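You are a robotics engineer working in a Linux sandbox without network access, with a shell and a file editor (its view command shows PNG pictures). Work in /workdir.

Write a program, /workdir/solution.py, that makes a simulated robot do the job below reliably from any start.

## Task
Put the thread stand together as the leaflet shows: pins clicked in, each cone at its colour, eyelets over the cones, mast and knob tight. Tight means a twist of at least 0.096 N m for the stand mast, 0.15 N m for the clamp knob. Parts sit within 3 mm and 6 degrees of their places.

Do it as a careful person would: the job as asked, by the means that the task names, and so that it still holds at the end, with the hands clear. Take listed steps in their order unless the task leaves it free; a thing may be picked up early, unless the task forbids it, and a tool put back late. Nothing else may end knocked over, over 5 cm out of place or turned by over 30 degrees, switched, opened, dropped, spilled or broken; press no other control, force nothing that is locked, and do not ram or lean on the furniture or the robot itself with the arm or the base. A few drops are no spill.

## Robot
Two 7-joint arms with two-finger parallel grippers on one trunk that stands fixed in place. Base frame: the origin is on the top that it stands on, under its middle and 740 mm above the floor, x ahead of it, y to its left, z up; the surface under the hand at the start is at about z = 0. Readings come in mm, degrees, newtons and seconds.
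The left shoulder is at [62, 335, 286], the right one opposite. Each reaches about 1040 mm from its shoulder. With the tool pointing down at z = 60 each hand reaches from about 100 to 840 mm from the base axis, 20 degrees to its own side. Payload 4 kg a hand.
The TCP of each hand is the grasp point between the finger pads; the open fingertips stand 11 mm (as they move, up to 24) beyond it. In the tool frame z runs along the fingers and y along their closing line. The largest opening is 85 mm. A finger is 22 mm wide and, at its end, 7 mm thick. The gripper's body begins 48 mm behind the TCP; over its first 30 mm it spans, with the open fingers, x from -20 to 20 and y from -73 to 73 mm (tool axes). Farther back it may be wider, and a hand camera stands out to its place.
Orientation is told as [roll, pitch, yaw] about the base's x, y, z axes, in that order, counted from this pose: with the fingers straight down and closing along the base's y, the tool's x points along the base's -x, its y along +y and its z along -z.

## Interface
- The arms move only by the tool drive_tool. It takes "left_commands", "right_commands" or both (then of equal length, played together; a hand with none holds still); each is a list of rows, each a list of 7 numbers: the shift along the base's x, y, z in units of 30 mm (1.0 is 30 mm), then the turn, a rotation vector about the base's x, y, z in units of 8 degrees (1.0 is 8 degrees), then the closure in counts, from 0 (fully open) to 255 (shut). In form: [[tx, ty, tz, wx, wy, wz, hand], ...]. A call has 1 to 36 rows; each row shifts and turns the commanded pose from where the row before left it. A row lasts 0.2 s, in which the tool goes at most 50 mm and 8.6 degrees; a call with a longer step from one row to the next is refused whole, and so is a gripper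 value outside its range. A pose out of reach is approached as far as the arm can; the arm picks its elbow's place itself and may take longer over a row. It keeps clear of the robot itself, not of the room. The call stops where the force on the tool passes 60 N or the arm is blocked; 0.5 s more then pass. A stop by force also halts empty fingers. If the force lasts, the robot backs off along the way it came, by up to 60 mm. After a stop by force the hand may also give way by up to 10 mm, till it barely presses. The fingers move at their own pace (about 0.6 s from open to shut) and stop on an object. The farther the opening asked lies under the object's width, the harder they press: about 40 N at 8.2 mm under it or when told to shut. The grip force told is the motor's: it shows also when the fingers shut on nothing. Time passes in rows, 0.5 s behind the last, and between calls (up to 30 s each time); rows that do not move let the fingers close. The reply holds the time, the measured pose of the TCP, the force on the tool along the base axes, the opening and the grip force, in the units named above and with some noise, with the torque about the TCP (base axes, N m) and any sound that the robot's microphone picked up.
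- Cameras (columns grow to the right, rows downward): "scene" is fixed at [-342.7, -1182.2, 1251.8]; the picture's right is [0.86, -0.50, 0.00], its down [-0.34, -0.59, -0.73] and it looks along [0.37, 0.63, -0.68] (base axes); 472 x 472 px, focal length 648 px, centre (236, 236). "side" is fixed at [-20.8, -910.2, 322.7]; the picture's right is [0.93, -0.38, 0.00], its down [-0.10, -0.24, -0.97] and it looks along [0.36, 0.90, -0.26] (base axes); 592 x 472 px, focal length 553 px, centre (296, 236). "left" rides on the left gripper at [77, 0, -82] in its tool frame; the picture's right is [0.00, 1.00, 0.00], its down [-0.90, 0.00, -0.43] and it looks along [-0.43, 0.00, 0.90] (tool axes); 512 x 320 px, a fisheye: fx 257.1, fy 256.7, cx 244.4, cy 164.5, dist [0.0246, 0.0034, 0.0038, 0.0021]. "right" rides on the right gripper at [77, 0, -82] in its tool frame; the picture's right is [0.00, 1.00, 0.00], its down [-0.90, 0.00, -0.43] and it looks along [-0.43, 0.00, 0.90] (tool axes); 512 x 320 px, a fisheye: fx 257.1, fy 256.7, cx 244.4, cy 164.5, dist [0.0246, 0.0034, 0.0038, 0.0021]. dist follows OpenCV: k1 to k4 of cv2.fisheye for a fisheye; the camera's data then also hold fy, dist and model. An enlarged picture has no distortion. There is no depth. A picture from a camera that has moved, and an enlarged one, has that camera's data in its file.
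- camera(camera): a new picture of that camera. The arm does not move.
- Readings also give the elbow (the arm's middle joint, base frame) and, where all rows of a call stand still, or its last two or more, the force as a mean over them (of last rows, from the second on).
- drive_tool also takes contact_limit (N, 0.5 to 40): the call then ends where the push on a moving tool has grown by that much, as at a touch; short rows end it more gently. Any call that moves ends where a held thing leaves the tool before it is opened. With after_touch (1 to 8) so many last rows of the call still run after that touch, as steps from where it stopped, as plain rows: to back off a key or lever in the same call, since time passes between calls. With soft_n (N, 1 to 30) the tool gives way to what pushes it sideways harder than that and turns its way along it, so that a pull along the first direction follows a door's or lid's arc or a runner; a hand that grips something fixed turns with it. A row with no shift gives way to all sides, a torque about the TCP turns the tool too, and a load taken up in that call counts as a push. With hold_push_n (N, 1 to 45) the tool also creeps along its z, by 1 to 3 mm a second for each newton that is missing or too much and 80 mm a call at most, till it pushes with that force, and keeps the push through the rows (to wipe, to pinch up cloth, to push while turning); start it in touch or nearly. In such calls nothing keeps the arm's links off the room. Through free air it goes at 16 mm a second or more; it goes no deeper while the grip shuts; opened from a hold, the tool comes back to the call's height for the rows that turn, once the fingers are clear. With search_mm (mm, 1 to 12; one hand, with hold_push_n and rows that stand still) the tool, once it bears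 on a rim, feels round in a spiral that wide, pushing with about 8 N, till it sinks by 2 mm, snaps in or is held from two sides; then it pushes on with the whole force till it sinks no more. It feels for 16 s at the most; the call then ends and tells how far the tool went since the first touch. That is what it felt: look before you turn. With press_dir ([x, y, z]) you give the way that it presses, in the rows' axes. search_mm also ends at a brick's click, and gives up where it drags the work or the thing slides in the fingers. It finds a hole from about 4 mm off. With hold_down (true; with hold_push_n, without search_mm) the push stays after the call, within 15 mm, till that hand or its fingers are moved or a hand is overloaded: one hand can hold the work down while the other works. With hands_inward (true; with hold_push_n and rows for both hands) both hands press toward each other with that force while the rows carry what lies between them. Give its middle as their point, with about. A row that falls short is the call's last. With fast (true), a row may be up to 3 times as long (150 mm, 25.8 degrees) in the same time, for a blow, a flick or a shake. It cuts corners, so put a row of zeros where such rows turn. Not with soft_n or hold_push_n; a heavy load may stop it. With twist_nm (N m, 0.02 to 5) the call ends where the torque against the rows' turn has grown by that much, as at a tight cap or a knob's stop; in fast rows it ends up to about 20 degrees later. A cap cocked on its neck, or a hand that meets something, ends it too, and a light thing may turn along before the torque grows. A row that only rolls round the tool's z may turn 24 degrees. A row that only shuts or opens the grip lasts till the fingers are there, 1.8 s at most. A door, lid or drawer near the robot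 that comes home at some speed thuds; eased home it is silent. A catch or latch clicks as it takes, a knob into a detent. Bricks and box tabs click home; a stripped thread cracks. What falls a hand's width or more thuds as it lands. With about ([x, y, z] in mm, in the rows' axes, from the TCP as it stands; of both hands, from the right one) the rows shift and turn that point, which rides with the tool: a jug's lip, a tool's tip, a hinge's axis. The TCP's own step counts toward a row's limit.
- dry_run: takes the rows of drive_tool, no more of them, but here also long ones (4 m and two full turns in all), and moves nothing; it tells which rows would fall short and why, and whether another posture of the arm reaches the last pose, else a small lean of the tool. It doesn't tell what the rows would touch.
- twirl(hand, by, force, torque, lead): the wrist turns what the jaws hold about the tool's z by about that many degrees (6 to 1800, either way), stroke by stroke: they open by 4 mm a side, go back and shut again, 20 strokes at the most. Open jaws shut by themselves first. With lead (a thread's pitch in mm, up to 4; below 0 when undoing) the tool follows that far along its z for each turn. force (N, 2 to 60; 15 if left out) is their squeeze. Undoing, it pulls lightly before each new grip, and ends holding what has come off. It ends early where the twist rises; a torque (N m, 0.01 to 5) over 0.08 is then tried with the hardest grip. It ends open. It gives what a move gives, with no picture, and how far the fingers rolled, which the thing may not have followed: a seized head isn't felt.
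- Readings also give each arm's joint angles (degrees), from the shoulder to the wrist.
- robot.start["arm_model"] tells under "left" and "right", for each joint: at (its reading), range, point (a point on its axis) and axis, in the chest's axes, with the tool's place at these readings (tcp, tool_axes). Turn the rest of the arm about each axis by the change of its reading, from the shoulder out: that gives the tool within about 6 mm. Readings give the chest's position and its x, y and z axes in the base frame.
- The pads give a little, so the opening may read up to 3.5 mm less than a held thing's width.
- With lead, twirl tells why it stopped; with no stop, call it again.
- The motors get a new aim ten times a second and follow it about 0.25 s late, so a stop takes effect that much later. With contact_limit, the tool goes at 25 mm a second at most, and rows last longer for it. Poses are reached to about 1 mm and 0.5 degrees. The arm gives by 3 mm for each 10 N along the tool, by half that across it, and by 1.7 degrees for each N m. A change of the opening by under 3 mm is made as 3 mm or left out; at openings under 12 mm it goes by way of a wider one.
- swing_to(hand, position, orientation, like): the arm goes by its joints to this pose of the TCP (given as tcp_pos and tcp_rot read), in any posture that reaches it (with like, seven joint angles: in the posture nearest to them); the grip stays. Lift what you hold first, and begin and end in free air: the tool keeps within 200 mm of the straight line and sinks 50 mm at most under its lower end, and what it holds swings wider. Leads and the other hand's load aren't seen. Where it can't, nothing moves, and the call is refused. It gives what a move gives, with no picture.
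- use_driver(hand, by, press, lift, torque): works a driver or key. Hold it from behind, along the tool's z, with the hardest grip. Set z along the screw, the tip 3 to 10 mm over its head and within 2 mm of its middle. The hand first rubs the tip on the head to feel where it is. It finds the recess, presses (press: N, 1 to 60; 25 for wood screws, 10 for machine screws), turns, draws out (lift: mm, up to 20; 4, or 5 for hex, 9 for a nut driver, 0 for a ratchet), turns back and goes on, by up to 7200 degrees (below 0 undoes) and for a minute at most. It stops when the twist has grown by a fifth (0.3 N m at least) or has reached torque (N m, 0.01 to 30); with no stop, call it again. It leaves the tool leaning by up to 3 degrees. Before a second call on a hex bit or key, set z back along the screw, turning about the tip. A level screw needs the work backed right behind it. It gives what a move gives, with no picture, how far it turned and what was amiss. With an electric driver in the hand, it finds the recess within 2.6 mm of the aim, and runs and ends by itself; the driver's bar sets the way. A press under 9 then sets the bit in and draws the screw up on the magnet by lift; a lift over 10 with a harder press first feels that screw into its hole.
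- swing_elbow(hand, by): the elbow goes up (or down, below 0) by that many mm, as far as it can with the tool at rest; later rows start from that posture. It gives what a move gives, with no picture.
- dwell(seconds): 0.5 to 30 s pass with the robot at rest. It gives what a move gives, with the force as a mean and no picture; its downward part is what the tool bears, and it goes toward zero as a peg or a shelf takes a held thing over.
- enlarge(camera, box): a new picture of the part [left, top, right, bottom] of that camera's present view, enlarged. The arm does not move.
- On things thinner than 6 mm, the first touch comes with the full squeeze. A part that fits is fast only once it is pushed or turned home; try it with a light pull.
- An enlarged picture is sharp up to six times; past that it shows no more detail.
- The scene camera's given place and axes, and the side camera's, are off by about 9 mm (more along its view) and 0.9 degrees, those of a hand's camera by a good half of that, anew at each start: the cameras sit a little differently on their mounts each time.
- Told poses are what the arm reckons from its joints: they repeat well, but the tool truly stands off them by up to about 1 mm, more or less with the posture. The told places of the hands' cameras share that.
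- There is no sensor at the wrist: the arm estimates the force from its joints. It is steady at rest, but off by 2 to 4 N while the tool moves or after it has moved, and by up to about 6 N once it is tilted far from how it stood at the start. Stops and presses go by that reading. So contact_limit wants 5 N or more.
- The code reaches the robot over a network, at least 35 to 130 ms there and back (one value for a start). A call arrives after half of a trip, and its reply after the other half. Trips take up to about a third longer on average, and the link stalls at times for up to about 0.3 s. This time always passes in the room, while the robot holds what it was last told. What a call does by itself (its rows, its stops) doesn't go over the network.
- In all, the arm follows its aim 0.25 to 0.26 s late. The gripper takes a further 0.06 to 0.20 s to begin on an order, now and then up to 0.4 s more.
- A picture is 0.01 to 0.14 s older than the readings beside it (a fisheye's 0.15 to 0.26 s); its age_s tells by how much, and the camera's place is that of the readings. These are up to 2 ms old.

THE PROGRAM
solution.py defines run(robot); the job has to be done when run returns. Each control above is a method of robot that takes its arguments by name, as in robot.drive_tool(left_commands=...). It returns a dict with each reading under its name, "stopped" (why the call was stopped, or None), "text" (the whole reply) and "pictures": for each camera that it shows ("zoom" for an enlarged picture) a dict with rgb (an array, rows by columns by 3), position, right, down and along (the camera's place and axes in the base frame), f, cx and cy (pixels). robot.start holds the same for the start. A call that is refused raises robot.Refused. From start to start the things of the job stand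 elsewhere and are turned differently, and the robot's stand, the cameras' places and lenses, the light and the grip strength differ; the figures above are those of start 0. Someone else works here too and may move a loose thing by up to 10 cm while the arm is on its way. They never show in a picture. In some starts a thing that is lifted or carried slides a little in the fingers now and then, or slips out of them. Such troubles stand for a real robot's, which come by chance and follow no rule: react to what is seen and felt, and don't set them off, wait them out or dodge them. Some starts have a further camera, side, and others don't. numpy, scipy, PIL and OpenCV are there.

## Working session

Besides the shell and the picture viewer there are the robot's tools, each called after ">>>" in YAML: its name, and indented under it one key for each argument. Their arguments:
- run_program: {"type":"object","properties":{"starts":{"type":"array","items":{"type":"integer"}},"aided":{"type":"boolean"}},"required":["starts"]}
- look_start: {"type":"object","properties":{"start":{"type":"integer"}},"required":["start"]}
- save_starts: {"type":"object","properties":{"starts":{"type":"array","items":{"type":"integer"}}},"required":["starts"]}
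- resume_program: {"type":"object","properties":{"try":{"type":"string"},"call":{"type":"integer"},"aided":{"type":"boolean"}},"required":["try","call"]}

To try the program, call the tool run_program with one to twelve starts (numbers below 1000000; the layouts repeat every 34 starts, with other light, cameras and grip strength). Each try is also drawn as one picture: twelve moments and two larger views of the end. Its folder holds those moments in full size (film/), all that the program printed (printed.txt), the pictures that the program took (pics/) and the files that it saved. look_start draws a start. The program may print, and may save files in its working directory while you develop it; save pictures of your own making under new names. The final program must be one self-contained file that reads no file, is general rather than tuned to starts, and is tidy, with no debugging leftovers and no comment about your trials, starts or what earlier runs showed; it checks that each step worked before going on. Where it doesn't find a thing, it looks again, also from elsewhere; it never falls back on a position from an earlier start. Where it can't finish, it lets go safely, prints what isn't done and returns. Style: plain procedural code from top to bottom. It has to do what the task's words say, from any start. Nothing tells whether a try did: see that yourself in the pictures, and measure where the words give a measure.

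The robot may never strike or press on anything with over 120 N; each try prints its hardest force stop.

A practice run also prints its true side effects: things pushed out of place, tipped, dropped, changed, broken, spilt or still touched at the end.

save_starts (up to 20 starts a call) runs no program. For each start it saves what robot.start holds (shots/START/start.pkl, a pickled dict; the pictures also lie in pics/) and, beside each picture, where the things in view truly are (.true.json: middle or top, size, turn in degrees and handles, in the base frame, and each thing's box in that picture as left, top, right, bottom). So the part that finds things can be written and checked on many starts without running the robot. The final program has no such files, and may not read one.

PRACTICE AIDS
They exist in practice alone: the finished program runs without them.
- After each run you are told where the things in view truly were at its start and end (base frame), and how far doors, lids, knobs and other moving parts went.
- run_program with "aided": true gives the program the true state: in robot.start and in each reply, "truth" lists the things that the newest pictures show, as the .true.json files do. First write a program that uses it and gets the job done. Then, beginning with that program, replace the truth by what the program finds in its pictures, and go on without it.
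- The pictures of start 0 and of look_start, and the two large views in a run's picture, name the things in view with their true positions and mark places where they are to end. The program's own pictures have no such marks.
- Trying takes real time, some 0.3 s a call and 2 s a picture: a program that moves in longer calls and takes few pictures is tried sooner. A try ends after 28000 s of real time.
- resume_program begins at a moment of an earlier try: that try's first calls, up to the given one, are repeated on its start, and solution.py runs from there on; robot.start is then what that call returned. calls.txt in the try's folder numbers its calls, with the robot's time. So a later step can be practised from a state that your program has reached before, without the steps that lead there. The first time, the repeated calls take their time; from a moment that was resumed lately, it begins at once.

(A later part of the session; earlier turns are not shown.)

```bash
cd /workdir && cat src/00_head.py src/10_motion.py src/50_space.py
```

```text
"""Put the thread stand together as its leaflet shows.

Both hand cameras survey the table and are calibrated on the stand's base. Then the leaflet's steps are done in their
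order: pins, felt pads, inserts, cones, mast, guide bar, knob. Each part is measured before it is taken and again in the
hand, and each step is checked. A part that was moved or dropped is sought anew and, if need be, stood up again.

Lengths are in mm and angles in degrees. A pose is a pair of a place and a matrix of axes. All that is known is kept in
the dictionary `job`; a thing in it has a kind, a pose, and what it is on (the table, the rack, the stand, a hand, or
None while it is lost)."""

import contextlib
import itertools
import math

import cv2
import numpy as np
from scipy.optimize import least_squares
from scipy.spatial import cKDTree
from scipy.spatial.transform import Rotation

# The robot
HANDS = ("left", "right")
DOWN = np.diag([-1.0, 1.0, -1.0])
UP = np.array([0.0, 0.0, 1.0])
UPPER_ARM, FOREARM, WRIST = 421.0, 314.0, 309.5
POST_PLATE, POLE = {"box": ([-108, -30, 82], [78, 30, 112])}, np.array([[15.0, 0.0, 110.0], [-215.0, 0.0, 900.0]])
TABLE_REACH = ((-200.0, -720.0), (940.0, 720.0))
REST = 4
SLACK_GRIP = 0.6

# The stand and the rack, each in its own frame
SEATS = (-120.0, -40.0, 40.0, 120.0)
COLOURS = ("red", "green", "yellow", "blue")
BASE_TOP, PIN_TOP = 20.0, 105.0
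RACK_PINS, RACK_MAST = (0.0, 45.0, 90.0, 135.0), 195.0
RACK_WOOD, BASE_BLOCK = {"profile": [(20, 0), (20, 32)]}, {"box": ([-163, -44, 0], [163, 72, 19])}
RODS = ("pin", "mast")
SCREWS = {"mast": {"thread": 4.6, "lead": 1.25, "torque": 0.15}, "knob": {"thread": 5.3, "lead": 1.0, "torque": 0.23}}

# Seeing
CELL = 4.0
FOUND = 0.4
ON_TABLE, TURNING_ON_TABLE = np.eye(6)[[0, 1]], np.eye(6)[[0, 1, 5]]

# Handling. A part is pinched at a height (contact, or one of lying) and a distance aside of its axis, with the
# fingertips some depth below. It goes onto a ring of some radius at the height entry, and is in after the dip.
HOVER, LIFT = 3.5, 95.0
FORK = 12.8
PAD_OPENING = 53.0
PAD_AIMS = [(0.0, 0.0, 0.0), (0.0, 0.0, 0.0), (0.0, 0.8, 0.0), (0.0, -0.8, 0.0), (0.8, 0.0, 0.0), (-0.8, 0.0, 0.0)]
GRIP_FIELDS = ("contact", "depth", "aside", "lying", "width", "open", "lean", "entry", "ring", "dip")
GRIPS = {
    "pin": (82.0, 18.5, 0.0, (16.0, 30.0, 44.0, 56.0, 70.0, 84.0), 8.0, 28.0, 15.0, BASE_TOP, 4.5, 8.0),
    "pad": (6.5, 5.0, 0.0, (4.5,), 43.0, 74.0, 40.0, PIN_TOP, 3.0, 6.5),
    "insert": (12.0, 6.0, 0.0, (10.0,), 34.0, 54.0, 40.0, PIN_TOP, 3.0, 8.0),
    "cone": (58.0, 6.0, 0.0, (42.0, 56.0), 46.8, 68.0, 40.0, PIN_TOP, None, 8.0),
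    "mast": (180.0, 22.4, 0.0, (70.0, 110.0, 145.0, 180.0), 16.0, 36.0, 0.0, 34.0, 3.0, 7.0),
    "bar": (6.0, 4.5, -24.3, (5.0,), 14.0, 36.0, 30.0, 242.0, 2.1, 8.0),
    "knob": (10.0, 6.5, 0.0, (8.0,), 25.6, 48.0, 0.0, 242.0, 2.1, 5.0),
}


# Poses and calls to the robot

class Mishap(Exception):
    """A step did not go as planned."""


def unit(v):
    return v / np.linalg.norm(v, axis=-1, keepdims=True)


def wrap(angle):
    return (angle + 180.0) % 360.0 - 180.0


def heading(v):
    return math.degrees(math.atan2(v[1], v[0]))


def turn(vector):
    """Rotation matrix of a rotation vector given in degrees."""
    return cv2.Rodrigues(np.radians(np.asarray(vector, float)))[0]


def upright(x, y, z=0.0, yaw=0.0):
    """A pose: a place and the axes there."""
    return np.array([x, y, z], float), turn([0, 0, yaw])


def into(pose, points):
    return (points - pose[0]) @ pose[1]


def out_of(pose, points):
    return points @ pose[1].T + pose[0]


def joined(outer, inner):
    return out_of(outer, inner[0]), outer[1] @ inner[1]


def relative(outer, pose):
    return into(outer, pose[0]), outer[1].T @ pose[1]


def shifted(pose, shift):
    return pose[0] + shift, pose[1]


def tool_axes(yaw, pitch=0.0, roll=0.0):
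    return turn([0, 0, yaw]) @ turn([0, pitch, 0]) @ turn([roll, 0, 0]) @ DOWN


def tool_angles(axes):
    """Yaw, pitch and roll of the tool's axes."""
    axes = axes @ DOWN
    return heading(axes[:, 0]), -math.degrees(math.asin(np.clip(axes[2, 0], -1, 1))), heading(axes[2, :0:-1])


def call(job, control, **arguments):
    try:
        reply = getattr(job["robot"], control)(**arguments)
    except job["robot"].Refused as refusal:
        raise Mishap(f"{control} was refused: {refusal}") from refusal
    if "left_tcp_pos" in reply:
        job["now"] = reply
    job["heard"] += " ".join(text for text in reply["text"].splitlines() if text.startswith("heard"))
    return reply


def tool_pose(job, hand):
    roll, pitch, yaw = job["now"][hand + "_tcp_rot"]
    return np.array(job["now"][hand + "_tcp_pos"], float), tool_axes(yaw, pitch, roll)


def aimed_pose(job, hand):
    """Where the next rows start from: the last pose asked for, or after a stop the measured one."""
    return job["aim"][hand] or tool_pose(job, hand)


def rows_for(job, hand, poses, step=40.0):
    """Rows that lead the tool through the poses in straight pieces."""
    rows = []
    for (place, axes), (next_place, next_axes) in zip([aimed_pose(job, hand), *poses], poses):
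        shift = next_place - place
        twist = Rotation.from_matrix(next_axes @ axes.T).as_rotvec(degrees=True)
        count = max(1, math.ceil(max(np.linalg.norm(shift) / step, np.linalg.norm(twist) / 8.0)))
        rows += [[*(shift / 30.0 / count).tolist(), *(twist / 8.0 / count).tolist(), job["closure"][hand]]] * count
    return rows


def drive(job, hand, poses, still=0, step=40.0, **options):
    """Lead the tool through the poses, then stand for some rows."""
    rows = rows_for(job, hand, poses, step) + [[0.0] * 6 + [job["closure"][hand]]] * still
    goal = poses[-1] if poses else aimed_pose(job, hand)
    for first in range(0, len(rows), 36):
        reply = call(job, "drive_tool", **{hand + "_commands": rows[first:first + 36]}, **options)
        if reply["stopped"] or "out of reach" in reply["text"]:
            break
    job["aim"][hand] = None if reply["stopped"] or "out of reach" in reply["text"] else goal
    return reply


def within_reach(job, hand, poses):
    """Whether the robot itself expects to get through the poses."""
    rows = np.array(rows_for(job, hand, poses))
    rows = [[*part[:, :6].sum(axis=0).tolist(), job["closure"][hand]] for part in np.array_split(rows, min(len(rows), 36))]
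    return f"{hand} hand would fall short" not in call(job, "dry_run", **{hand + "_commands": rows})


def closure_for(opening):
    return float(np.interp(opening, [0.0, 7.9, 18.0, 25.2, 85.2], [255.0, 230.0, 200.0, 180.0, 0.0]))


def set_opening(job, hand, opening):
    job["closure"][hand] = closure_for(opening)
    return drive(job, hand, [], still=4)


# Room for the arms

def pose_of(job, thing):
    """A thing's pose in the base frame. It is kept relative to what bears it: the table, the stand or a hand."""
    if thing["on"] in HANDS:
        return joined(tool_pose(job, thing["on"]), thing["pose"])
    if thing["on"] == "stand":
        return joined(job["base"]["pose"], thing["pose"])
    return thing["pose"]


def solid_of(job, thing):
    return out_of(pose_of(job, thing), SHAPES[thing["kind"]]["solid"])


def on_base(job, thing):
    """Whether a loose thing rests on the base, wholly or in part."""
    solid = solid_of(job, thing)
    return bool(floor_under(job, solid[solid[:, 2] < BASE_TOP + 12.0]).any())


def seated(job, seat=None):
    """What is on the stand, or at one of its seats."""
    return [thing for thing in job["things"] if thing["on"] == "stand"
            and (seat is None or np.linalg.norm(thing["pose"][0][:2] - seat[:2]) < 10.0)]


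def part_at(job, kind, seat):
    return next((thing for thing in seated(job, seat) if thing["kind"] == kind), None)


def held_by(job, hand):
    return next((thing for thing in job["things"] if thing["on"] == hand), None)


def other(hand):
    return HANDS[hand == "left"]


def screens_for(job, thing):
    """What may hide some of a thing: the turned parts near it, the post, the base, and the wood round it in the rack."""
    place = pose_of(job, thing)[0]
    screens = [(SHAPES[near["kind"]], pose_of(job, near)) for near in job["things"]
               if near is not thing and near["on"] and "round" in SHAPES[near["kind"]]
               and np.linalg.norm((pose_of(job, near)[0] - place)[:2]) < 250.0]
    screens += [(POST_PLATE, upright(0, 0))] * (math.hypot(*place[:2]) < 200.0)
    if thing["on"] == "rack":
        return screens + [(RACK_WOOD, upright(*place[:2]))]
    return screens + [(BASE_BLOCK, job["base"]["pose"])] * (thing is not job["base"] and job["base"]["on"] is not None)


def tube(start, end, radius):
    """Points on the skin of a rod."""
    axis = line(start, end, 20.0)
    across = np.linalg.svd(axis[:1, 3:])[2][1:]
    return (axis[:, None, :3] + ring(radius, 0, 4 + int(radius / 4))[:, :2] @ across).reshape(-1, 3)


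def trunk_parts(job):
    """Points of the robot's own post and of the columns of its arms."""
    post = [tube([0, 0, 0], [0, 0, 75], 52), box_points(*POST_PLATE["box"], 12), tube(*POLE, 26)]
    return post + [tube(shoulder * [1, 1, 0], shoulder + 50 * UP, 48) for shoulder in job["shoulder"].values()]


def arm_points(job, hand, pose, elbow):
    wrist = pose[0] - WRIST * pose[1][:, 2]
    corners = np.vstack([box_points(block[:3], block[3:6], 25) for block in hand_blocks(85.0)])
    return np.vstack([out_of(pose, corners), tube(pose[0] - 75 * pose[1][:, 2], wrist, 44),
                      tube(wrist, elbow, 46), tube(elbow, job["shoulder"][hand], 48)])


def obstacles(job, without=(), arm=None):
    """Points of all that stands about, but for some things, and with an arm where it is now."""
    parts = [solid_of(job, thing) for thing in job["things"]
             if thing["on"] in ("table", "rack", "stand") and not any(thing is left_out for left_out in without)]
    if arm:
        parts.append(arm_points(job, arm, tool_pose(job, arm), np.array(job["now"][arm + "_elbow"])))
    return np.vstack(parts + trunk_parts(job))


def hand_blocks(opening):
    """The hand in the tool's frame, one block a row: low corner, high corner and a radius added round the z axis."""
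    behind = [[-54, -16, -118, -30, 16, -82, 0], [0, 0, -140, 0, 0, -75, 38], [40, -14, -116, 101, 14, -80, 0],
              [0, -46, -163, 81, 46, -139, 0], [0, 0, -260, 0, 0, -139, 45], [0, 0, -370, 0, 0, -260, 65]]
    return np.vstack([np.pad(gripper_boxes(opening).reshape(-1, 6), [(0, 0), (0, 1)]), behind])


def gap_to_blocks(blocks, points):
    """The least distance from the points to the blocks, up to 60 mm."""
    low, high = (blocks[:, :3] - blocks[:, 6:]).min(axis=0), (blocks[:, 3:6] + blocks[:, 6:]).max(axis=0)
    points = points[((points > low - 60.0) & (points < high + 60.0)).all(axis=1)][:, None]
    beyond = np.maximum(np.maximum(blocks[:, :3] - points, points - blocks[:, 3:6]), 0.0)
    aside = np.maximum(np.hypot(beyond[..., 0], beyond[..., 1]) - blocks[:, 6], 0.0)
    return float(np.hypot(aside, beyond[..., 2]).min(initial=60.0))


def clearance(job, pose, opening, points, load=None, floor=0.0):
    """How far the hand and its load keep from the points, the walls and (but for the fingertips) the floor under them."""
    blocks = hand_blocks(opening)
    gap = gap_to_blocks(blocks, into(pose, points))
    if load:
        gap = min(gap, gap_to_blocks(SHAPES[load["kind"]]["blocks"], into(joined(pose, load["pose"]), points)))
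    for normal, level in [(-UP, -floor), *job["walls"]]:
        way = normal @ pose[1]
        far = np.maximum(blocks[2:, :3] * way, blocks[2:, 3:6] * way).sum(axis=1) + blocks[2:, 6] * math.hypot(*way[:2])
        gap = min(gap, level - normal @ pose[0] - far.max())
    return gap


def posture(job, hand, pose):
    """The arm with its elbow on top: its joint angles, the elbow's place, and the slack (mm) to the limits of its reach.

    With the wrist straight, or the tool leaning sideways, the elbow may swing round: it must clear the walls there too."""
    shoulder = job["shoulder"][hand]
    span = pose[0] - WRIST * pose[1][:, 2] - shoulder
    reach, radius, bearing = np.linalg.norm(span), math.hypot(*span[:2]), heading(span)
    cosines = [(UPPER_ARM ** 2 + reach ** 2 - FOREARM ** 2) / (2 * UPPER_ARM * reach),
               (reach ** 2 - UPPER_ARM ** 2 - FOREARM ** 2) / (2 * UPPER_ARM * FOREARM)]
    lift, fold = np.degrees(np.arccos(np.clip(cosines, -1, 1)))
    lean = heading([span[2], radius]) - lift
    hand_axes = (turn([0, 0, bearing]) @ turn([0, lean + fold, 0])).T @ pose[1]
    swivel = heading(hand_axes[:, 2])
    hand_axes = turn([0, 0, -swivel]) @ hand_axes
    bend = heading(hand_axes[[2, 0], 2])
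    roll = wrap(heading((turn([0, -bend, 0]) @ hand_axes)[:, 0]) + 180.0)
    elbow = shoulder + UPPER_ARM * (turn([0, 0, bearing]) @ turn([0, lean, 0]))[:, 2]
    aside = unit(span * (span @ pose[1][:, 2]) / reach ** 2 - pose[1][:, 2])
    swung = shoulder + UPPER_ARM * (math.cos(math.radians(lift)) * span / reach + math.sin(math.radians(lift)) * aside)
    angles = min(110.0 - bend, bend - 12.0, 110.0 - abs(swivel), 145.0 - abs(roll), 160.0 - abs(bearing))
    walls = [level - normal @ swung - 70.0 for normal, level in job["walls"]]
    forearm = np.linspace(elbow, shoulder + span, 6) - POLE[0]
    pole = np.linalg.norm(np.cross(forearm, unit(POLE[1] - POLE[0])), axis=1).min() - 80.0 if abs(bearing) > 80.0 else np.inf
    slack = min(reach - 252.0, 715.0 - reach, radius - 150.0, 3.0 * angles, pole, *walls)
    return np.array([-bearing, lean, 0.0, fold, swivel, bend, roll]), elbow, slack


def polar(job, hand, pose):
    """A tool pose as the arm's column sees it: the wrist's bearing, radius and height, then twist, pitch and roll."""
    wrist = pose[0] - WRIST * pose[1][:, 2]
    away = wrist - job["shoulder"][hand]
    yaw, pitch, roll = tool_angles(pose[1])
    return np.array([heading(away), math.hypot(*away[:2]), wrist[2], wrap(yaw - heading(away) - 180.0), pitch, roll])


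def from_polar(job, hand, bearing, radius, height, twist=0.0, pitch=0.0, roll=0.0):
    axes = tool_axes(bearing + 180.0 + twist, pitch, roll)
    x, y = job["shoulder"][hand][:2] + radius * turn([0, 0, bearing])[:2, 0]
    return np.array([x, y, height]) + WRIST * axes[:, 2], axes


def arcs(job, hand, stops):
    """Poses a row apart through some polar stops: round the arm's column and never through the wrist's end stop."""
    poses = []
    for a, b in zip(stops, stops[1:]):
        span = np.abs(b - a)
        shift = np.linalg.norm([span[0] * (max(a[1], b[1]) + 100.0) / 57.3, span[1], span[2]]) + 2.0 * span[4]
        count = math.ceil(max(shift / 38.0, (abs(b[0] + b[3] - a[0] - a[3]) + span[4] + span[5]) / 7.8) - 1e-3)
        poses += [from_polar(job, hand, *(a + (b - a) * k / count)) for k in range(1, count + 1)]
    return poses


def detours(a, b):
    """Lists of polar stops between two: straight, ever higher and drawn in or out, and last with the wrist untwisted."""
    radii = (None, 330.0, 470.0) if max(abs(a[0]), abs(b[0])) < 100.0 else (None, 330.0, 200.0)
    yield [a, b]
    for twist, height, radius in itertools.product((1.0, 0.0), np.arange(min(a[2], b[2]), 900.0, 35.0), radii):
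        widest = np.interp(height, [300, 500, 600, 700, 800, 900], [710, 660, 570, 470, 340, 160])
        tops = [np.r_[stop[0], min(stop[1], widest), height, twist * stop[3], stop[4:]] for stop in (a, b)]
        middles = [np.r_[top[0], min(radius, widest), top[2:]] for top in tops] if radius else []
        yield [a, tops[0], *middles, tops[1], b]


def routes(job, hand, goal):
    """Ways to the goal: first the lowest that keep well clear of everything, then those that barely do."""
    start, load = aimed_pose(job, hand), held_by(job, hand)
    points, opening = obstacles(job, arm=other(hand)), job["now"][hand + "_opening"]
    wanted = min(32.0, *(clearance(job, pose, opening, points, load) for pose in (start, goal))) - 2.0
    tightest = min(0.0, posture(job, hand, start)[2], posture(job, hand, goal)[2]) - 4.0
    narrow = []
    for stops in detours(polar(job, hand, start), polar(job, hand, goal)):
        poses, gap = arcs(job, hand, stops) or [goal], 60.0
        for pose in poses:
            gap = min(gap, clearance(job, pose, opening, points, load) if posture(job, hand, pose)[2] > tightest else -99.0)
            if gap < min(wanted, 6.0):
                break
        if gap >= wanted:
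            yield poses
        elif gap >= min(wanted, 6.0):
            narrow.append((gap, poses))
    yield from (poses for _, poses in sorted(narrow, key=lambda entry: -entry[0]))


def strain(job, hand, poses, opening, points, floor=0.0, limit=np.inf):
    """A cost for working at these poses: low where the arm is at ease and the hand has room, endless where it cannot."""
    postures = [posture(job, hand, pose) for pose in poses]
    if min(slack for _, _, slack in postures) < 0.0:
        return np.inf
    across = np.sign(job["shoulder"][hand][1])
    cost = max((joints[6] / 45.0) ** 2 + (joints[4] / 20.0) ** 2 + ((joints[3] - 95.0) / 30.0) ** 4
               + (max(28.0 - joints[5], 0.0) / 5.0) ** 2 + (np.clip(across * joints[0] - 55.0, 0.0, 38.0) / 5.0) ** 2
               for joints, _, _ in postures)
    failures = sum(max((math.dist(pose[0], place) < 80.0) * (0.4 + 0.6 * (np.sum(pose[1] * axes) > 2.6)) for pose in poses)
                   for place, axes in job["shunned"][hand])
    cost += 9.0 * (5.0 ** failures - 1.0)
    for place, axes in job["blocked"]:
        cost += 150.0 * math.exp(-(math.dist(poses[0][0], place) / 20.0) ** 2) * (poses[0][1][:, 1] @ axes[:, 1]) ** 8
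    gap = 25.0
    for pose in poses:
        if cost + (25.0 - gap) ** 2 / 6.0 >= limit or gap < 2.0:
            break
        gap = min(gap, clearance(job, pose, opening, points, floor=floor))
    return cost + (25.0 - gap) ** 2 / 6.0 if gap >= 2.0 else np.inf


def easiest(job, hand, options, opening, points, floor=0.0, limit=np.inf):
    """Of some lists of poses, the one with the least strain (None if none stays under the limit), and that strain."""
    best = (None, limit)
    for poses in sorted(options, key=lambda poses: abs(polar(job, hand, poses[0])[3])):
        cost = strain(job, hand, poses, opening, points, floor, best[1])
        best = (poses, cost) if cost < best[1] else best
    return best
```

```bash
cd /workdir && cat src/55_moves.py src/68_plan.py
```

```text
# Moving

def check_hold(job, hand, reply):
    """Notice when what the hand held has gone. A pad is held so lightly that only a picture tells."""
    thing = held_by(job, hand)
    if thing is None:
        return
    pose = pose_of(job, thing)
    if "left the tool" in (reply["stopped"] or ""):
        reply = drive(job, hand, [], still=REST)
    slack = reply[hand + "_opening"] < 3.0 or reply[hand + "_gripper_force"] < SLACK_GRIP
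    if slack and (thing["kind"] != "pad" or measure_grip(job, hand) < 0.55):
        thing.update(pose=pose, on=None)
        set_opening(job, hand, grip_of(thing)["open"] - 4.0)
        raise Mishap(f"the {thing['kind']} slipped out of the {hand} hand")


def lead(job, hand, poses, **options):
    """Drive and check that it went through. Tells whether it ended early at a touch, where one was allowed."""
    for _ in range(4):
        reply = drive(job, hand, poses, **options)
        check_hold(job, hand, reply)
        if "left the tool" not in (reply["stopped"] or ""):
            break
        poses = poses[np.argmin([np.linalg.norm(pose[0] - tool_pose(job, hand)[0]) for pose in poses]):]
    if "contact_limit" in options:
        return bool(reply["stopped"])
    miss = relative(poses[-1], tool_pose(job, hand))
    if reply["stopped"] or max(np.linalg.norm(miss[0]), 100.0 * np.linalg.norm(miss[1] - np.eye(3))) > 6.0:
        job["shunned"][hand].append(poses[-1])
        raise Mishap(f"the {hand} hand did not get there: {reply['stopped'] or 'it fell short'}")
    return False


def nudge(job, hand, shift, **options):
    return lead(job, hand, [shifted(aimed_pose(job, hand), shift)], **options)


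def roll_wrist(job, hand, angle):
    """Turn the tool about its own axis till the wrist's last joint stands at about an angle."""
    (place, axes), roll = aimed_pose(job, hand), (job["now"][hand + "_joint angles"] * job["mirror"][hand])[6]
    lead(job, hand, [(place, axes @ turn([0, 0, (angle - roll) * k / 3])) for k in (1, 2, 3)])


def back_off(job, hand, points):
    """Go a stretch back along the way that the hand came, as far as that is still clear."""
    here, opening, load = tool_pose(job, hand), job["now"][hand + "_opening"], held_by(job, hand)
    trail, least, poses = job["trail"][hand], min(15.0, clearance(job, here, opening, points, load)), []
    while trail and len(poses) < 6 and clearance(job, trail[-1], opening, points, load) >= least:
        poses.append(trail.pop())
    if poses and math.dist(poses[0][0], here[0]) < 130.0:
        lead(job, hand, poses, step=20.0)


def travel(job, hand, goal):
    """Go to a pose by a clear way, straight up first from a tight spot, and come to rest."""
    job["aim"][hand] = None
    start, points = tool_pose(job, hand), obstacles(job, arm=other(hand))
    opening, load = job["now"][hand + "_opening"], held_by(job, hand)
    risen = [shifted(start, rise * UP) for rise in np.arange(0.0, 161.0, 20.0)]
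    roomiest = max([start] + [pose for pose in risen if posture(job, hand, pose)[2] > -10.0],
                   key=lambda pose: min(12.0, clearance(job, pose, opening, points, load)))
    if roomiest is not start and within_reach(job, hand, [roomiest]):
        lead(job, hand, [roomiest], step=10.0)
    poses = next((poses for poses in itertools.islice(routes(job, hand, goal), 8) if within_reach(job, hand, poses)), None)
    if poses is None:
        job["shunned"][hand].append(goal)
        back_off(job, hand, points)
        raise Mishap(f"the {hand} hand has no clear way")
    job["trail"][hand] = []
    lead(job, hand, poses, still=REST)
    job["trail"][hand] = [start] + poses


def settle(job, hand, pose, point=np.zeros(3), tolerance=0.5):
    """Bring a point of the tool, which is near the pose, exactly to where the pose puts it.

    The joints move in small steps, so the tool leans a trifle this way and that till it comes to rest there."""
    target = out_of(pose, point)
    for count in range(20):
        miss = out_of(tool_pose(job, hand), point) - target
        if np.linalg.norm(miss[:2]) < tolerance + 0.025 * count and abs(miss[2]) < 0.7:
            return
        axes = turn(0.3 * turn([0, 0, 137.5 * count])[:, 0]) @ pose[1]
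        job["aim"][hand] = shifted(aimed_pose(job, hand), miss / (count + 2.0))
        lead(job, hand, [(target - axes @ point, axes)], still=2)


def ease_arm(job, hand):
    """Bring an elbow that has wandered aside back on top, high above the table."""
    if abs(job["now"][hand + "_joint angles"][2]) > 28.0 and not held_by(job, hand):
        bearing = np.clip(polar(job, hand, aimed_pose(job, hand))[0], -20.0, 20.0)
        pose = from_polar(job, hand, bearing, 340.0, 740.0)
        make_room(job, hand, [pose])
        travel(job, hand, pose)
        joints, angles = posture(job, hand, pose)[0] * job["mirror"][hand], tool_angles(pose[1])[::-1]
        call(job, "swing_to", hand=hand, position=pose[0].tolist(), orientation=list(angles), like=joints.tolist())
        job["aim"][hand] = None


def make_room(job, hand, poses):
    """Park the other hand where it is well clear of this arm at these poses."""
    idle, here = other(hand), tool_pose(job, other(hand))
    busy = cKDTree(np.vstack([arm_points(job, hand, pose, posture(job, hand, pose)[1]) for pose in poses]))
    outward = np.sign(job["shoulder"][idle][1])
    parks = [from_polar(job, idle, outward * bearing, 290.0, 780.0) for bearing in (10.0, 35.0, 60.0, 85.0, 0.0, -8.0)]
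    parks = [pose for pose in parks if clearance(job, pose, 85.0, obstacles(job, arm=hand)) > 25.0]
    arms = [arm_points(job, idle, pose, posture(job, idle, pose)[1]) for pose in parks]
    *crowding, now = (np.exp(-busy.query(points)[0] / 40.0).sum()
                      for points in arms + [arm_points(job, idle, here, np.array(job["now"][idle + "_elbow"]))])
    if parks and (here[0][2] < 400.0 or outward * polar(job, idle, here)[0] < -10.0 or now > 1.1 * min(crowding) + 0.6):
        travel(job, idle, next(pose for pose, crowd in zip(parks, crowding) if crowd < 1.05 * min(crowding) + 0.3))


# Planning how to take and place things

def grip_of(thing):
    return dict(zip(GRIP_FIELDS, GRIPS[thing["kind"].split()[-1]]))


def height_of(thing):
    return SHAPES[thing["kind"]]["blocks"][:, 5].max()


def held_as(thing, tool):
    """A resting thing's pose in the tool's frame. A pin's ends are alike: the one nearer the hand counts as its top."""
    grip = relative(tool, thing["pose"])
    return joined(grip, (100.0 * UP, turn([180, 0, 0]))) if thing["kind"] == "pin" and grip[1][2, 2] > 0.0 else grip


def level_pitch(grip):
    """The pitch of the tool at which what it holds stands upright."""
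    return heading([-grip[1][2, 2], grip[1][0, 2]])


def holding_pose(target, grip):
    """The tool's pose that brings a thing, held at the grip's pose in the tool's frame, to the target."""
    axes = target[1] @ grip[1].T
    return target[0] - axes @ grip[0], axes


def grasp_pose(point, depth, width, yaw, pitch):
    """The tool's pose that pinches a point with the fingertips some depth under it. Leaning, it uses their low corner."""
    axes, lean = tool_axes(yaw, pitch), math.radians(abs(pitch))
    inward = min(11.0, depth / max(2.0 * math.sin(lean), 1e-6))
    contact = [-np.sign(pitch) * (11.0 - inward), 0.0, fingertip(width) - (depth - inward * math.sin(lean)) / math.cos(lean)]
    return point - axes @ contact, axes


def way_to(grasp, side):
    """The tool's pose in the grip, lifted, and on the approach. Round a corner it comes in low, with a step to the side."""
    near = shifted(grasp, (12.0 if side else 32.0) * UP + side * grasp[1][:, 1])
    approach = [shifted(near, -back * grasp[1][:, 2]) for back in np.arange(0.0, 106.0 if side else 71.0, 35.0)]
    return [grasp, approach[-1] if side else shifted(grasp, LIFT * UP), *approach]


def pick_options(job, thing, pitch, side=0.0):
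    """Ways to take a thing, in groups that hold it alike, each with the floor under the fingers."""
    grip, shape, pose = grip_of(thing), SHAPES[thing["kind"]], pose_of(job, thing)
    standing, bearing = pose[1][2, 2] > 0.8, heading(pose[1][:, 2 if "round" in shape else 1])
    all_round = "round" in shape and abs(pose[1][2, 2]) > 0.99
    yaw_groups = [np.arange(0.0, 360.0, 15.0)] if all_round else [[bearing], [bearing + 180.0]]
    solid, groups = solid_of(job, thing), []
    for contact, yaws in itertools.product([grip["contact"]] if standing else grip["lying"], yaw_groups):
        point = out_of(pose, np.array([0.0, grip["aside"], contact]))
        floor = floor_under(job, point)
        if standing:
            depth = min(grip["depth"], point[2] - floor - 1.5)
        else:
            depth = min(22.0, point[2] - floor - 0.5 - 1.5 * (grip["width"] > 40.0))
        grasps = [grasp_pose(point, depth, grip["width"], yaw, pitch) for yaw in yaws]
        flat = solid[:, 2].max() < floor + 11.0
        if depth > 2.0 and gap_to_blocks(hand_blocks(grip["open"]), into(grasps[0], solid)) > 2.0 and (flat or not side):
            groups.append((floor, [way_to(grasp, side) for grasp in grasps]))
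    return groups


def shortfall(thing, grip, seat):
    """How far above its seat a thing must be let go, so that the pin through it does not meet the hand."""
    pin = SHAPES["pin"]["solid"] + [0, 0, 5.0 - seat[2]] if grip_of(thing)["entry"] == PIN_TOP else np.zeros((0, 3))
    return next(short for short in range(200) if gap_to_blocks(hand_blocks(85.0), out_of(grip, pin - short * UP)) > 3.0)


def seat_options(job, thing, grip, seat):
    """Ways to seat a held thing: for each the tool's pose as it lets go, as the thing enters, and above the whole stand."""
    target, entry = joined(job["base"]["pose"], upright(*seat)), grip_of(thing)["entry"]
    above = max(entry, *(part["pose"][0][2] + height_of(part) for part in seated(job) + [job["base"]]))
    rises = (shortfall(thing, grip, seat), entry - seat[2] + HOVER, above - seat[2] + 35.0)
    yaws = np.arange(0.0, 360.0, 15.0) if "round" in SHAPES[thing["kind"]] else [0.0]
    poses = [holding_pose((target[0], turn([0, 0, yaw]) @ target[1]), grip) for yaw in yaws]
    return [[shifted(pose, rise * UP) for rise in rises] for pose in poses]


def can_erect(job, hand, thing, points):
    """Whether the hand gets to a lying thing while it leans toward the thing's top, so that it can turn it upright."""
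    ways = [way for pitch in (-42.0, 42.0) for _, group in pick_options(job, thing, pitch) for way in group]
    opening = grip_of(thing)["open"] + 4.0
    return any(abs(level_pitch(held_as(thing, way[0]))) < 62.0 and min(posture(job, hand, pose)[2] for pose in way) > 25.0
               and clearance(job, way[-1], opening, points) > 15.0 and clearance(job, way[0], opening, points) > 8.0
               for way in ways)


def table_options(job, hand, thing, grip, pitch):
    """Ways to put a held thing down on a free spot, not one of its last: for each the tool's pose there and above."""
    points, options = obstacles(job, [thing]), []
    taken = cKDTree(np.vstack([points, *thing.get("spots", [])[-3:]])[:, :2])
    for radius in (340.0, 420.0, 500.0, 580.0, 660.0):
        spots = np.array([from_polar(job, hand, bearing, radius, WRIST)[0] for bearing in range(-64, 65, 4)])
        margins = [level - spots @ normal - 40.0 for normal, level in job["edges"]]
        room = np.min([taken.query(spots[:, :2])[0], *margins], axis=0)
        for yaw in np.arange(0.0, 360.0, 30.0) if room.max() > 55.0 else ():
            axes = tool_axes(yaw, pitch)
            solid = out_of(grip, SHAPES[thing["kind"]]["solid"]) @ axes.T
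            place = spots[room.argmax()] - np.r_[solid[:, :2].mean(axis=0), solid[:, 2].min()]
            there = dict(thing, on="table", pose=joined((place, axes), grip))
            if taken.query((solid + place)[::3, :2])[0].min() > 25.0 and (
                    there["pose"][1][2, 2] > 0.85 or can_erect(job, hand, there, points)):
                options.append([(place, axes), (place + LIFT * UP, axes)])
    return options


def shove_options(thing, way, length):
    """Ways to push a thing along with the shut fingers: for each the tool's poses from the end back to above the start."""
    solid, options = out_of(thing["pose"], SHAPES[thing["kind"]]["solid"]), []
    low, high = solid.min(axis=0), solid.max(axis=0)
    point = np.r_[(low + high)[:2] / 2.0, max(low[2] + 1.0, (low + high)[2] / 2.0 - 10.0)]
    for yaw, aside, pitch in itertools.product((0, 90, 180, 270), (0, 6, -6, 11.5, -11.5), (0, 12, -12, 28, -28)):
        axes = tool_axes(heading(way) + yaw, pitch)
        place = point + aside * np.cross(UP, way) + 11.0 * abs(axes[2, 0]) * UP - fingertip(0.0) * axes[:, 2]
        starts = ((place - back * way, axes) for back in itertools.count(np.ptp(solid @ way) / 2.0 + 14.0, 4.0))
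        start = next(pose for pose in starts if gap_to_blocks(hand_blocks(0.0), into(pose, solid)) > 5.0)
        options.append([shifted(start, shift) for shift in (*np.linspace(length * way, 0.0, 6), 40.0 * UP, 110.0 * UP)])
    return options


def shoves(job, thing, points):
    """Directions and lengths of pushes that give a thing more room among the points, best first. It should not roll."""
    solid, taken, pushes = solid_of(job, thing), cKDTree(points), []
    axis = thing["pose"][1][:, 2]
    for way in (turn([0, 0, heading(axis) + bearing])[:, 0] for bearing in range(0, 360, 30)):
        crowding = []
        for length in np.arange(0.0, 271.0, 30.0):
            moved = solid + length * way
            gaps = np.min([taken.query(moved)[0], *(level - moved @ normal - 30.0 for normal, level in job["edges"])], axis=0)
            crowding.append(np.exp(-gaps / 25.0).mean())
            if crowding[-1] > 1.15 * crowding[0] + 0.03:
                break
            if length > 30.0 and crowding[-1] < 0.9 * crowding[0]:
                pushes.append((crowding[-1] + length / 1500.0 + 0.2 * abs(np.cross(axis, way)[2]), way, length))
    return [push[1:] for push in sorted(pushes, key=lambda push: push[0])]


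def lean_cost(pitch):
    return 5.0 * (abs(pitch) > 3.0) + 0.4 * abs(pitch) + (pitch / 12.0) ** 2 + 0.15 * max(0.0, -pitch)


def plan_place(job, hand, thing, grip, seat, limit=np.inf):
    """The best way (or None) to bring a held thing to its seat or, with no seat, to the table, and the strain of that.

    On the table it is to stand upright. A rod that was lying, or what the hand cannot turn so far, is laid down instead."""
    level, rod, opening = level_pitch(grip), thing["kind"] in RODS, grip_of(thing)["open"] - 4.0
    if seat is not None:
        cost = lean_cost(level)
        if abs(level) >= grip_of(thing)["lean"] + 4.0:
            cost += 60.0 if rod and abs(level) < 72.0 else np.inf
        points = obstacles(job, [thing, job["base"]] + seated(job, seat))
        if cost >= limit:
            return None, np.inf
        poses, more = easiest(job, hand, seat_options(job, thing, grip, seat), opening, points, BASE_TOP, limit - cost)
        return poses, cost + more if poses else np.inf
    best = (None, limit)
    for lying in (True,) if rod and abs(level) > 20.0 else (False, True):
        wanted = level - math.copysign(92.0, level) * lying
        for pitch in np.unique(np.clip(wanted * np.linspace(0.0, 1.0, 7), -45.0, 55.0))[::-1 if wanted > 0 else 1]:
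            cost = lean_cost(pitch) + 3.0 * abs(wanted - pitch) + 200.0 * (lying and not rod)
            if cost < best[1] and abs(wanted - pitch) < 25.0:
                options = table_options(job, hand, thing, grip, pitch)
                poses, more = easiest(job, hand, options, opening, obstacles(job, [thing]), 0.0, best[1] - cost)
                best = (poses, cost + more) if poses else best
    return best


def plan(job, thing, seat, limit=np.inf):
    """The least strain under the limit with which a thing is taken and placed, and the hand and the two ways for that."""
    best = (limit, None, None, None)
    if seat is not None and thing["kind"] not in RODS and thing["pose"][1][2, 2] < 0.97:
        return best
    points = {0.0: obstacles(job, [thing]), BASE_TOP: obstacles(job, [thing, job["base"]])}
    for side, pitch in itertools.product((0.0, 30.0, -30.0), sorted(np.arange(-70.0, 71.0, 5.0), key=lean_cost)):
        cost = lean_cost(pitch) + 5.0 * abs(side)
        for (floor, group), hand in itertools.product(pick_options(job, thing, pitch, side) if cost < best[0] else [], HANDS):
            picking, more = easiest(job, hand, group, grip_of(thing)["open"], points[floor], floor, best[0] - cost)
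            if not picking:
                continue
            placing, last = plan_place(job, hand, thing, held_as(thing, picking[0]), seat, best[0] - cost - more)
            if placing:
                best = (cost + more + last, hand, picking, placing)
    return best
```

```bash
cd /workdir && cat src/70_handle.py; cat dev/k2.py
```

```text
# Handling things

def ease_grip(job, hand):
    """A firm grip squashes a pad's hole. Ease it, while the pad still lies, till it is only just held. Tells if it is."""
    for _ in range(3):
        reply = set_opening(job, hand, PAD_OPENING)
        if -0.7 < reply[hand + "_opening"] - PAD_OPENING < 2.0 and 1.0 < reply[hand + "_gripper_force"] < 6.0:
            return True
    return False


def close_on(job, hand, thing):
    """Shut the fingers. Tells whether they hold a thing of the right width; if not, they open again."""
    grip = grip_of(thing)
    reply = set_opening(job, hand, 0.0)
    fitting = abs(reply[hand + "_opening"] - grip["width"]) < 3.0 + 0.12 * grip["width"]
    if fitting and reply[hand + "_gripper_force"] > SLACK_GRIP and (thing["kind"] != "pad" or ease_grip(job, hand)):
        return True
    set_opening(job, hand, grip["open"])
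    return False


def squared(grip):
    """How closing fingers leave a thing: its axis across their closing line, and midway between them."""
    axis, pinch = grip[1][:, 2], np.array([0.0, 0.0, 12.0])
    turning = turn(np.degrees(np.cross(axis, unit(axis * [1, 0, 1]))))
    return (pinch + turning @ (grip[0] - pinch)) * [1, 0, 1], turning @ grip[1]


def pick(job, hand, thing, poses):
    """Take a thing, with a look at it from afar and one from close by, and lift it clear."""
    was, least = thing["pose"], 0.45 if thing["pose"][1][2, 2] > 0.999 else 0.3
    lifted, near, *_, far = (pose[0] - poses[0][0] for pose in poses[1:])
    job["closure"][hand] = closure_for(grip_of(thing)["open"])
    travel(job, hand, poses[-1])
    for width, shifts in ((4.0 if thing["on"] == "rack" else 9.0, (near, 12.0 * UP)), (2.5, (12.0 * UP, 0.0))):
        look_at(job, hand, thing, width, least)
        grasp = joined(thing["pose"], relative(was, poses[0]))
        touched = lead(job, hand, [shifted(grasp, shift) for shift in shifts], step=5.0, still=REST, contact_limit=8.0)
        if touched and tool_pose(job, hand)[0][2] > grasp[0][2] + 2.0:
            break
        settle(job, hand, shifted(grasp, shifts[-1] + touched * UP))
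    grip = squared(held_as(thing, tool_pose(job, hand)))
    if tool_pose(job, hand)[0][2] > grasp[0][2] + 2.5 or not close_on(job, hand, thing):
        thing["on"] = None
        job["blocked"].append(grasp)
        lead(job, hand, [shifted(aimed_pose(job, hand), shift) for shift in (12.0 * UP, near, lifted)], step=15.0)
        raise Mishap(f"the fingers did not get hold of the {thing['kind']}")
    thing.update(on=hand, pose=grip, taken=True, finds=[])
    lead(job, hand, [shifted(aimed_pose(job, hand), shift) for shift in (12.0 * UP, near)], step=7.0)
    overhung = clearance(job, shifted(grasp, lifted), grip_of(thing)["width"], np.vstack(trunk_parts(job)), thing) < 2.0
    lead(job, hand, [shifted(grasp, far if overhung else lifted)], step=20.0, still=2)
    measure_grip(job, hand)


def put_down(job, hand):
    """Set the held thing down on a free spot of the table, where it has to be sought afresh."""
    thing = held_by(job, hand)
    for _ in range(2):
        poses, _ = plan_place(job, hand, thing, thing["pose"], None)
        if poses is None:
            raise Mishap(f"there is no place to put the {thing['kind']} down")
        make_room(job, hand, poses)
        travel(job, hand, poses[-1])
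        measure_grip(job, hand)
    lead(job, hand, [shifted(poses[0], -2.0 * UP)], step=4.0, still=1, contact_limit=6.0)
    thing.update({"pose": pose_of(job, thing), "on": None, "at tip": False})
    thing.setdefault("spots", []).append(middle_of(SHAPES[thing["kind"]], thing["pose"]))
    set_opening(job, hand, grip_of(thing)["open"])
    lead(job, hand, [poses[-1]], step=10.0)


def step_aside(job, hand, thing, over, centre):
    """A shift from the pose over a point, away from the camera's side, after which nothing in the hand hides that point."""
    shape, toward = SHAPES[thing["kind"]], unit(over[1][:, 0] * [1, 1, 0])
    extent, points = (shape["solid"] @ joined(over, thing["pose"])[1].T @ toward).max(), centre + ring(8.0, 0.0)
    for distance in np.arange(11.0, 60.0, 5.0):
        tool = shifted(over, 6.0 * UP - (extent + distance) * toward)
        eye, held = hand_camera(job, hand, tool)["place"], joined(tool, thing["pose"])
        hidden = hidden_by_fingers({"tool": tool, "opening": job["now"][hand + "_opening"]}, points, eye).any()
        if "round" in shape:
            hidden |= hidden_by_part(shape["profile"], into(held, points), into(held, eye), 1.0).any()
        if not hidden:
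            break
    return tool[0] - over[0]


def bring_over(job, hand, thing, seat):
    """Carry the held thing to its seat, and measure the seat and the grip. Gives the thing's pose as it meets the entry."""
    grip = grip_of(thing)
    poses, _ = plan_place(job, hand, thing, thing["pose"], seat)
    planned = relative(job["base"]["pose"], joined(poses[-1], thing["pose"]))
    make_room(job, hand, poses)
    travel(job, hand, poses[-1])
    look_at(job, hand, job["base"], 9.0, 0.4)
    measure_grip(job, hand)
    entry = joined(job["base"]["pose"], (np.r_[seat[:2], grip["entry"]], planned[1]))
    high = holding_pose(joined(job["base"]["pose"], planned), thing["pose"])
    if not grip["ring"] or (thing["kind"] in RODS and level_pitch(thing["pose"]) < -32.0):
        lead(job, hand, [high], step=15.0)
        return entry
    over = holding_pose(shifted(entry, HOVER * UP), thing["pose"])
    beside = step_aside(job, hand, thing, over, entry[0])
    lead(job, hand, [shifted(high, beside), shifted(over, beside)], step=20.0, still=REST)
    found = find_ring(job, hand, entry[0], grip["ring"], 4.0)
    entry = entry if found is None else (found, entry[1])
    lead(job, hand, [holding_pose(shifted(entry, (HOVER + 6.0) * UP), thing["pose"])], step=15.0)
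    return entry


def thread_on(job, hand, thing, entry):
    """Lower the held thing till it has entered. Where it meets a rim, look at the grip again and try gently to the side.

    A leaning hand's camera judges distance poorly, so the tries then spread farther along its view."""
    closing, pitch = unit(holding_pose(entry, thing["pose"])[1][:, 1] * [1, 1, 0]), level_pitch(thing["pose"])
    spread = 1.0 + abs(pitch) / 14.0
    tries = [(1.6 * i + 0.8 * j, 1.4 * j) for i in range(-6, 7) for j in range(-2, 3)]
    tries.sort(key=lambda aside: math.hypot(aside[0] / spread, aside[1]))
    for count, (along, across) in enumerate(tries[:1] + tries[:19]):
        start = holding_pose(shifted(entry, along * np.cross(closing, UP) + across * closing + HOVER * UP), thing["pose"])
        lead(job, hand, [start], step=10.0, still=2)
        settle(job, hand, start, thing["pose"][0])
        nudge(job, hand, -(HOVER + grip_of(thing)["dip"]) * UP, step=1.0, still=2, contact_limit=5.0)
        sunk = entry[0][2] - pose_of(job, thing)[0][2]
        if sunk > 3.0:
            return
        nudge(job, hand, (sunk + HOVER + 16.0 * (count % 5 == 0)) * UP, step=8.0, still=REST * (count % 5 == 0))
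        if count % 5 == 0 and measure_grip(job, hand) > 0.55 and abs(level_pitch(thing["pose"]) - pitch) > 5.0:
            break
    raise Mishap(f"the {thing['kind']} does not go on")


def thread_pad(job, hand, pad, entry):
    """Put a pad over its pin's tip in one quick move and look whether it went on, or came loose there.

    A miss shifts it in the fingers. The next try then aims a little to the side, if need be with a new grip."""
    was, misses = pad["pose"], pad.get("misses", 0)
    aside = holding_pose(entry, was)[1] @ PAD_AIMS[misses % len(PAD_AIMS)]
    start = holding_pose(shifted(entry, np.r_[aside[:2], 1.5]), was)
    lead(job, hand, [shifted(start, 0.5 * UP)], step=5.0, still=2)
    settle(job, hand, start, was[0], 0.2)
    pad["at tip"] = True
    reply = drive(job, hand, [shifted(aimed_pose(job, hand), -(1.5 + grip_of(pad)["dip"]) * UP)], still=2)
    share = measure_grip(job, hand)
    place, axes = pose_of(job, pad)
    if (entry[0][2] - place[2] > 2.5 and axes[2, 2] > 0.94) if share > 0.55 else reply[hand + "_gripper_force"] < SLACK_GRIP:
        pad["pose"] = was
        return
    pad["misses"] = misses + 1
    lead(job, hand, [shifted(start, 10.0 * UP)], step=2.0, still=REST)
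    if measure_grip(job, hand) < 0.9 or misses % 2 or pose_of(job, pad)[1][2, 2] < 0.995:
        job["shunned"][hand].append(start)
        put_down(job, hand)
    raise Mishap("the pad missed its pin")


def let_go(job, hand, thing, seat):
    """Open the fingers round a seated thing and draw them up clear of it."""
    thing.update(on="stand", pose=upright(*seat))
    nudge(job, hand, max(0.0, tool_pose(job, hand)[0][2] - aimed_pose(job, hand)[0][2]) * UP, contact_limit=40.0)
    set_opening(job, hand, grip_of(thing)["open"] - 4.0)
    top = max(grip_of(thing)["entry"], seat[2] + height_of(thing))
    nudge(job, hand, (top + 60.0 - aimed_pose(job, hand)[0][2]) * UP, step=15.0, still=REST)


def reach_in(job, hands, options, opening, without, guide):
    """Bring the handiest of some empty hands to a pose at a thing that guides it, after a look at that thing.

    Each option lists that pose and the approach to it. Gives the hand and the option's poses as corrected."""
    points = obstacles(job, without, None if len(hands) > 1 else other(hands[0]))
    choices = [(*easiest(job, hand, options, opening, points, BASE_TOP), hand) for hand in hands]
    poses, _, hand = min(choices, key=lambda entry: entry[1])
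    if poses is None:
        raise Mishap(f"no hand gets to its place at the {guide['kind']}")
    if len(hands) > 1:
        ease_arm(job, hand)
        make_room(job, hand, poses)
    job["closure"][hand], was = closure_for(opening), guide["pose"]
    travel(job, hand, poses[-1])
    look_at(job, hand, guide, 6.0, 0.3)
    poses = [joined(guide["pose"], relative(was, pose)) for pose in poses]
    if lead(job, hand, poses[::-1], step=5.0, still=2, contact_limit=8.0):
        job["shunned"][hand].append(poses[0])
        raise Mishap(f"the {hand} hand met something at the {guide['kind']}")
    settle(job, hand, poses[0])
    return hand, poses


def shove(job, thing):
    """Push a thing that no hand can take to where it has more room. Either way it has to be sought afresh."""
    hands, without = empty_hands(job), [thing] + [job["base"]] * bool(solid_of(job, thing)[:, 2].min() > 12.0)
    points = obstacles(job, without)
    for way, length in shoves(job, thing, points):
        options = shove_options(thing, way, length)
        if any(easiest(job, hand, options, 0.0, points, BASE_TOP)[0] for hand in hands):
            hand, _ = reach_in(job, hands, options, 0.0, without, thing)
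            thing.update(pose=shifted(thing["pose"], length * way), on=None, finds=[])
            nudge(job, hand, 12.0 * UP - 5.0 * way, step=4.0)
            nudge(job, hand, 80.0 * UP, step=15.0)
            return
    thing["on"] = None
    raise Mishap(f"no hand can take the {thing['kind']}")
# kinematic emulation of the whole job. args: run call
exec(open('/workdir/dev/p2.py').read().split("if __name__=='__main__':")[0])
def setpose(job,h,pose):
    n=job['now']; n[h+'_tcp_pos']=list(pose[0]); n[h+'_tcp_rot']=list(tool_angles(pose[1])[::-1]); q,e,s=posture(job,h,pose)
    n[h+'_joint angles']=list(q*job['mirror'][h]); n[h+'_elbow']=list(e); job['aim'][h]=pose
    n[h+'_opening']=float(np.interp(job['closure'][h],[0,180,200,230,255],[85.2,25.2,18,7.9,0])); t=held_by(job,h)
    if t: n[h+'_opening']=grip_of(t)['width']
def drive(job,h,poses,**k): setpose(job,h,poses[-1] if poses else aimed_pose(job,h)); return dict(job['now'],stopped=None)
def lead(job,h,poses,**k): drive(job,h,poses); return False
def within_reach(*a): return True
def look_at(*a): pass
def measure_grip(*a): return 1.0
def find_ring(*a): return None
def settle(*a,**k): pass
def confirm(job,h,t): return t['pose']
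def thread_on(job,h,t,e): lead(job,h,[holding_pose(shifted(e,-8*UP),t['pose'])])
thread_pad=thread_on
def push_home(*a): return True
def close_on(*a): return True
def screw_tight(job,h,t): t['fast']=True
def ease_arm(*a): pass
def find_again(job,t): t['on']='table'
_plan=plan; _pick=pick; _travel=travel; _put=put_down
def pick(job,h,t,p): print('  pick',t['kind'],h,t['pose'][0].round(),A(tool_angles(p[0][1])[:2]).round(),posture(job,h,p[0])[0].round(),'slack',round(posture(job,h,p[0])[2])); _pick(job,h,t,p)
def put_down(job,h):
    t=held_by(job,h); _put(job,h); print('  put',t['pose'][0].round())
    if t['pose'][1][2,2]>.85: t['pose']=upright(*t['pose'][0][:2],0,heading(t['pose'][1][:,0]))
def start(R,c):
    job=jobat(R,c); job.update(aim=dict.fromkeys(HANDS),trail={h:[] for h in HANDS})
    for t in job['things']:
        if t['kind'] in RODS: t.setdefault('home',t['pose'])
    return job
if __name__=='__main__':
    job=start('037_start107',87); L=[t for t in job['things'] if t['on'] is None]
    for t,p in zip(L,[(187,-336),(-91,32)]): t.update(on='table',pose=upright(*p))
    job['walls']=[w for w in job['walls'] if w[0][1]<.5]
    print([(n.round(2),round(l)) for n,l in job['edges']],len(job['walls']))
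    for w in steps(job):
        print(w[0]); 
        if not attempt(job,*w,6): print('FAILED'); w[2][-1]
```

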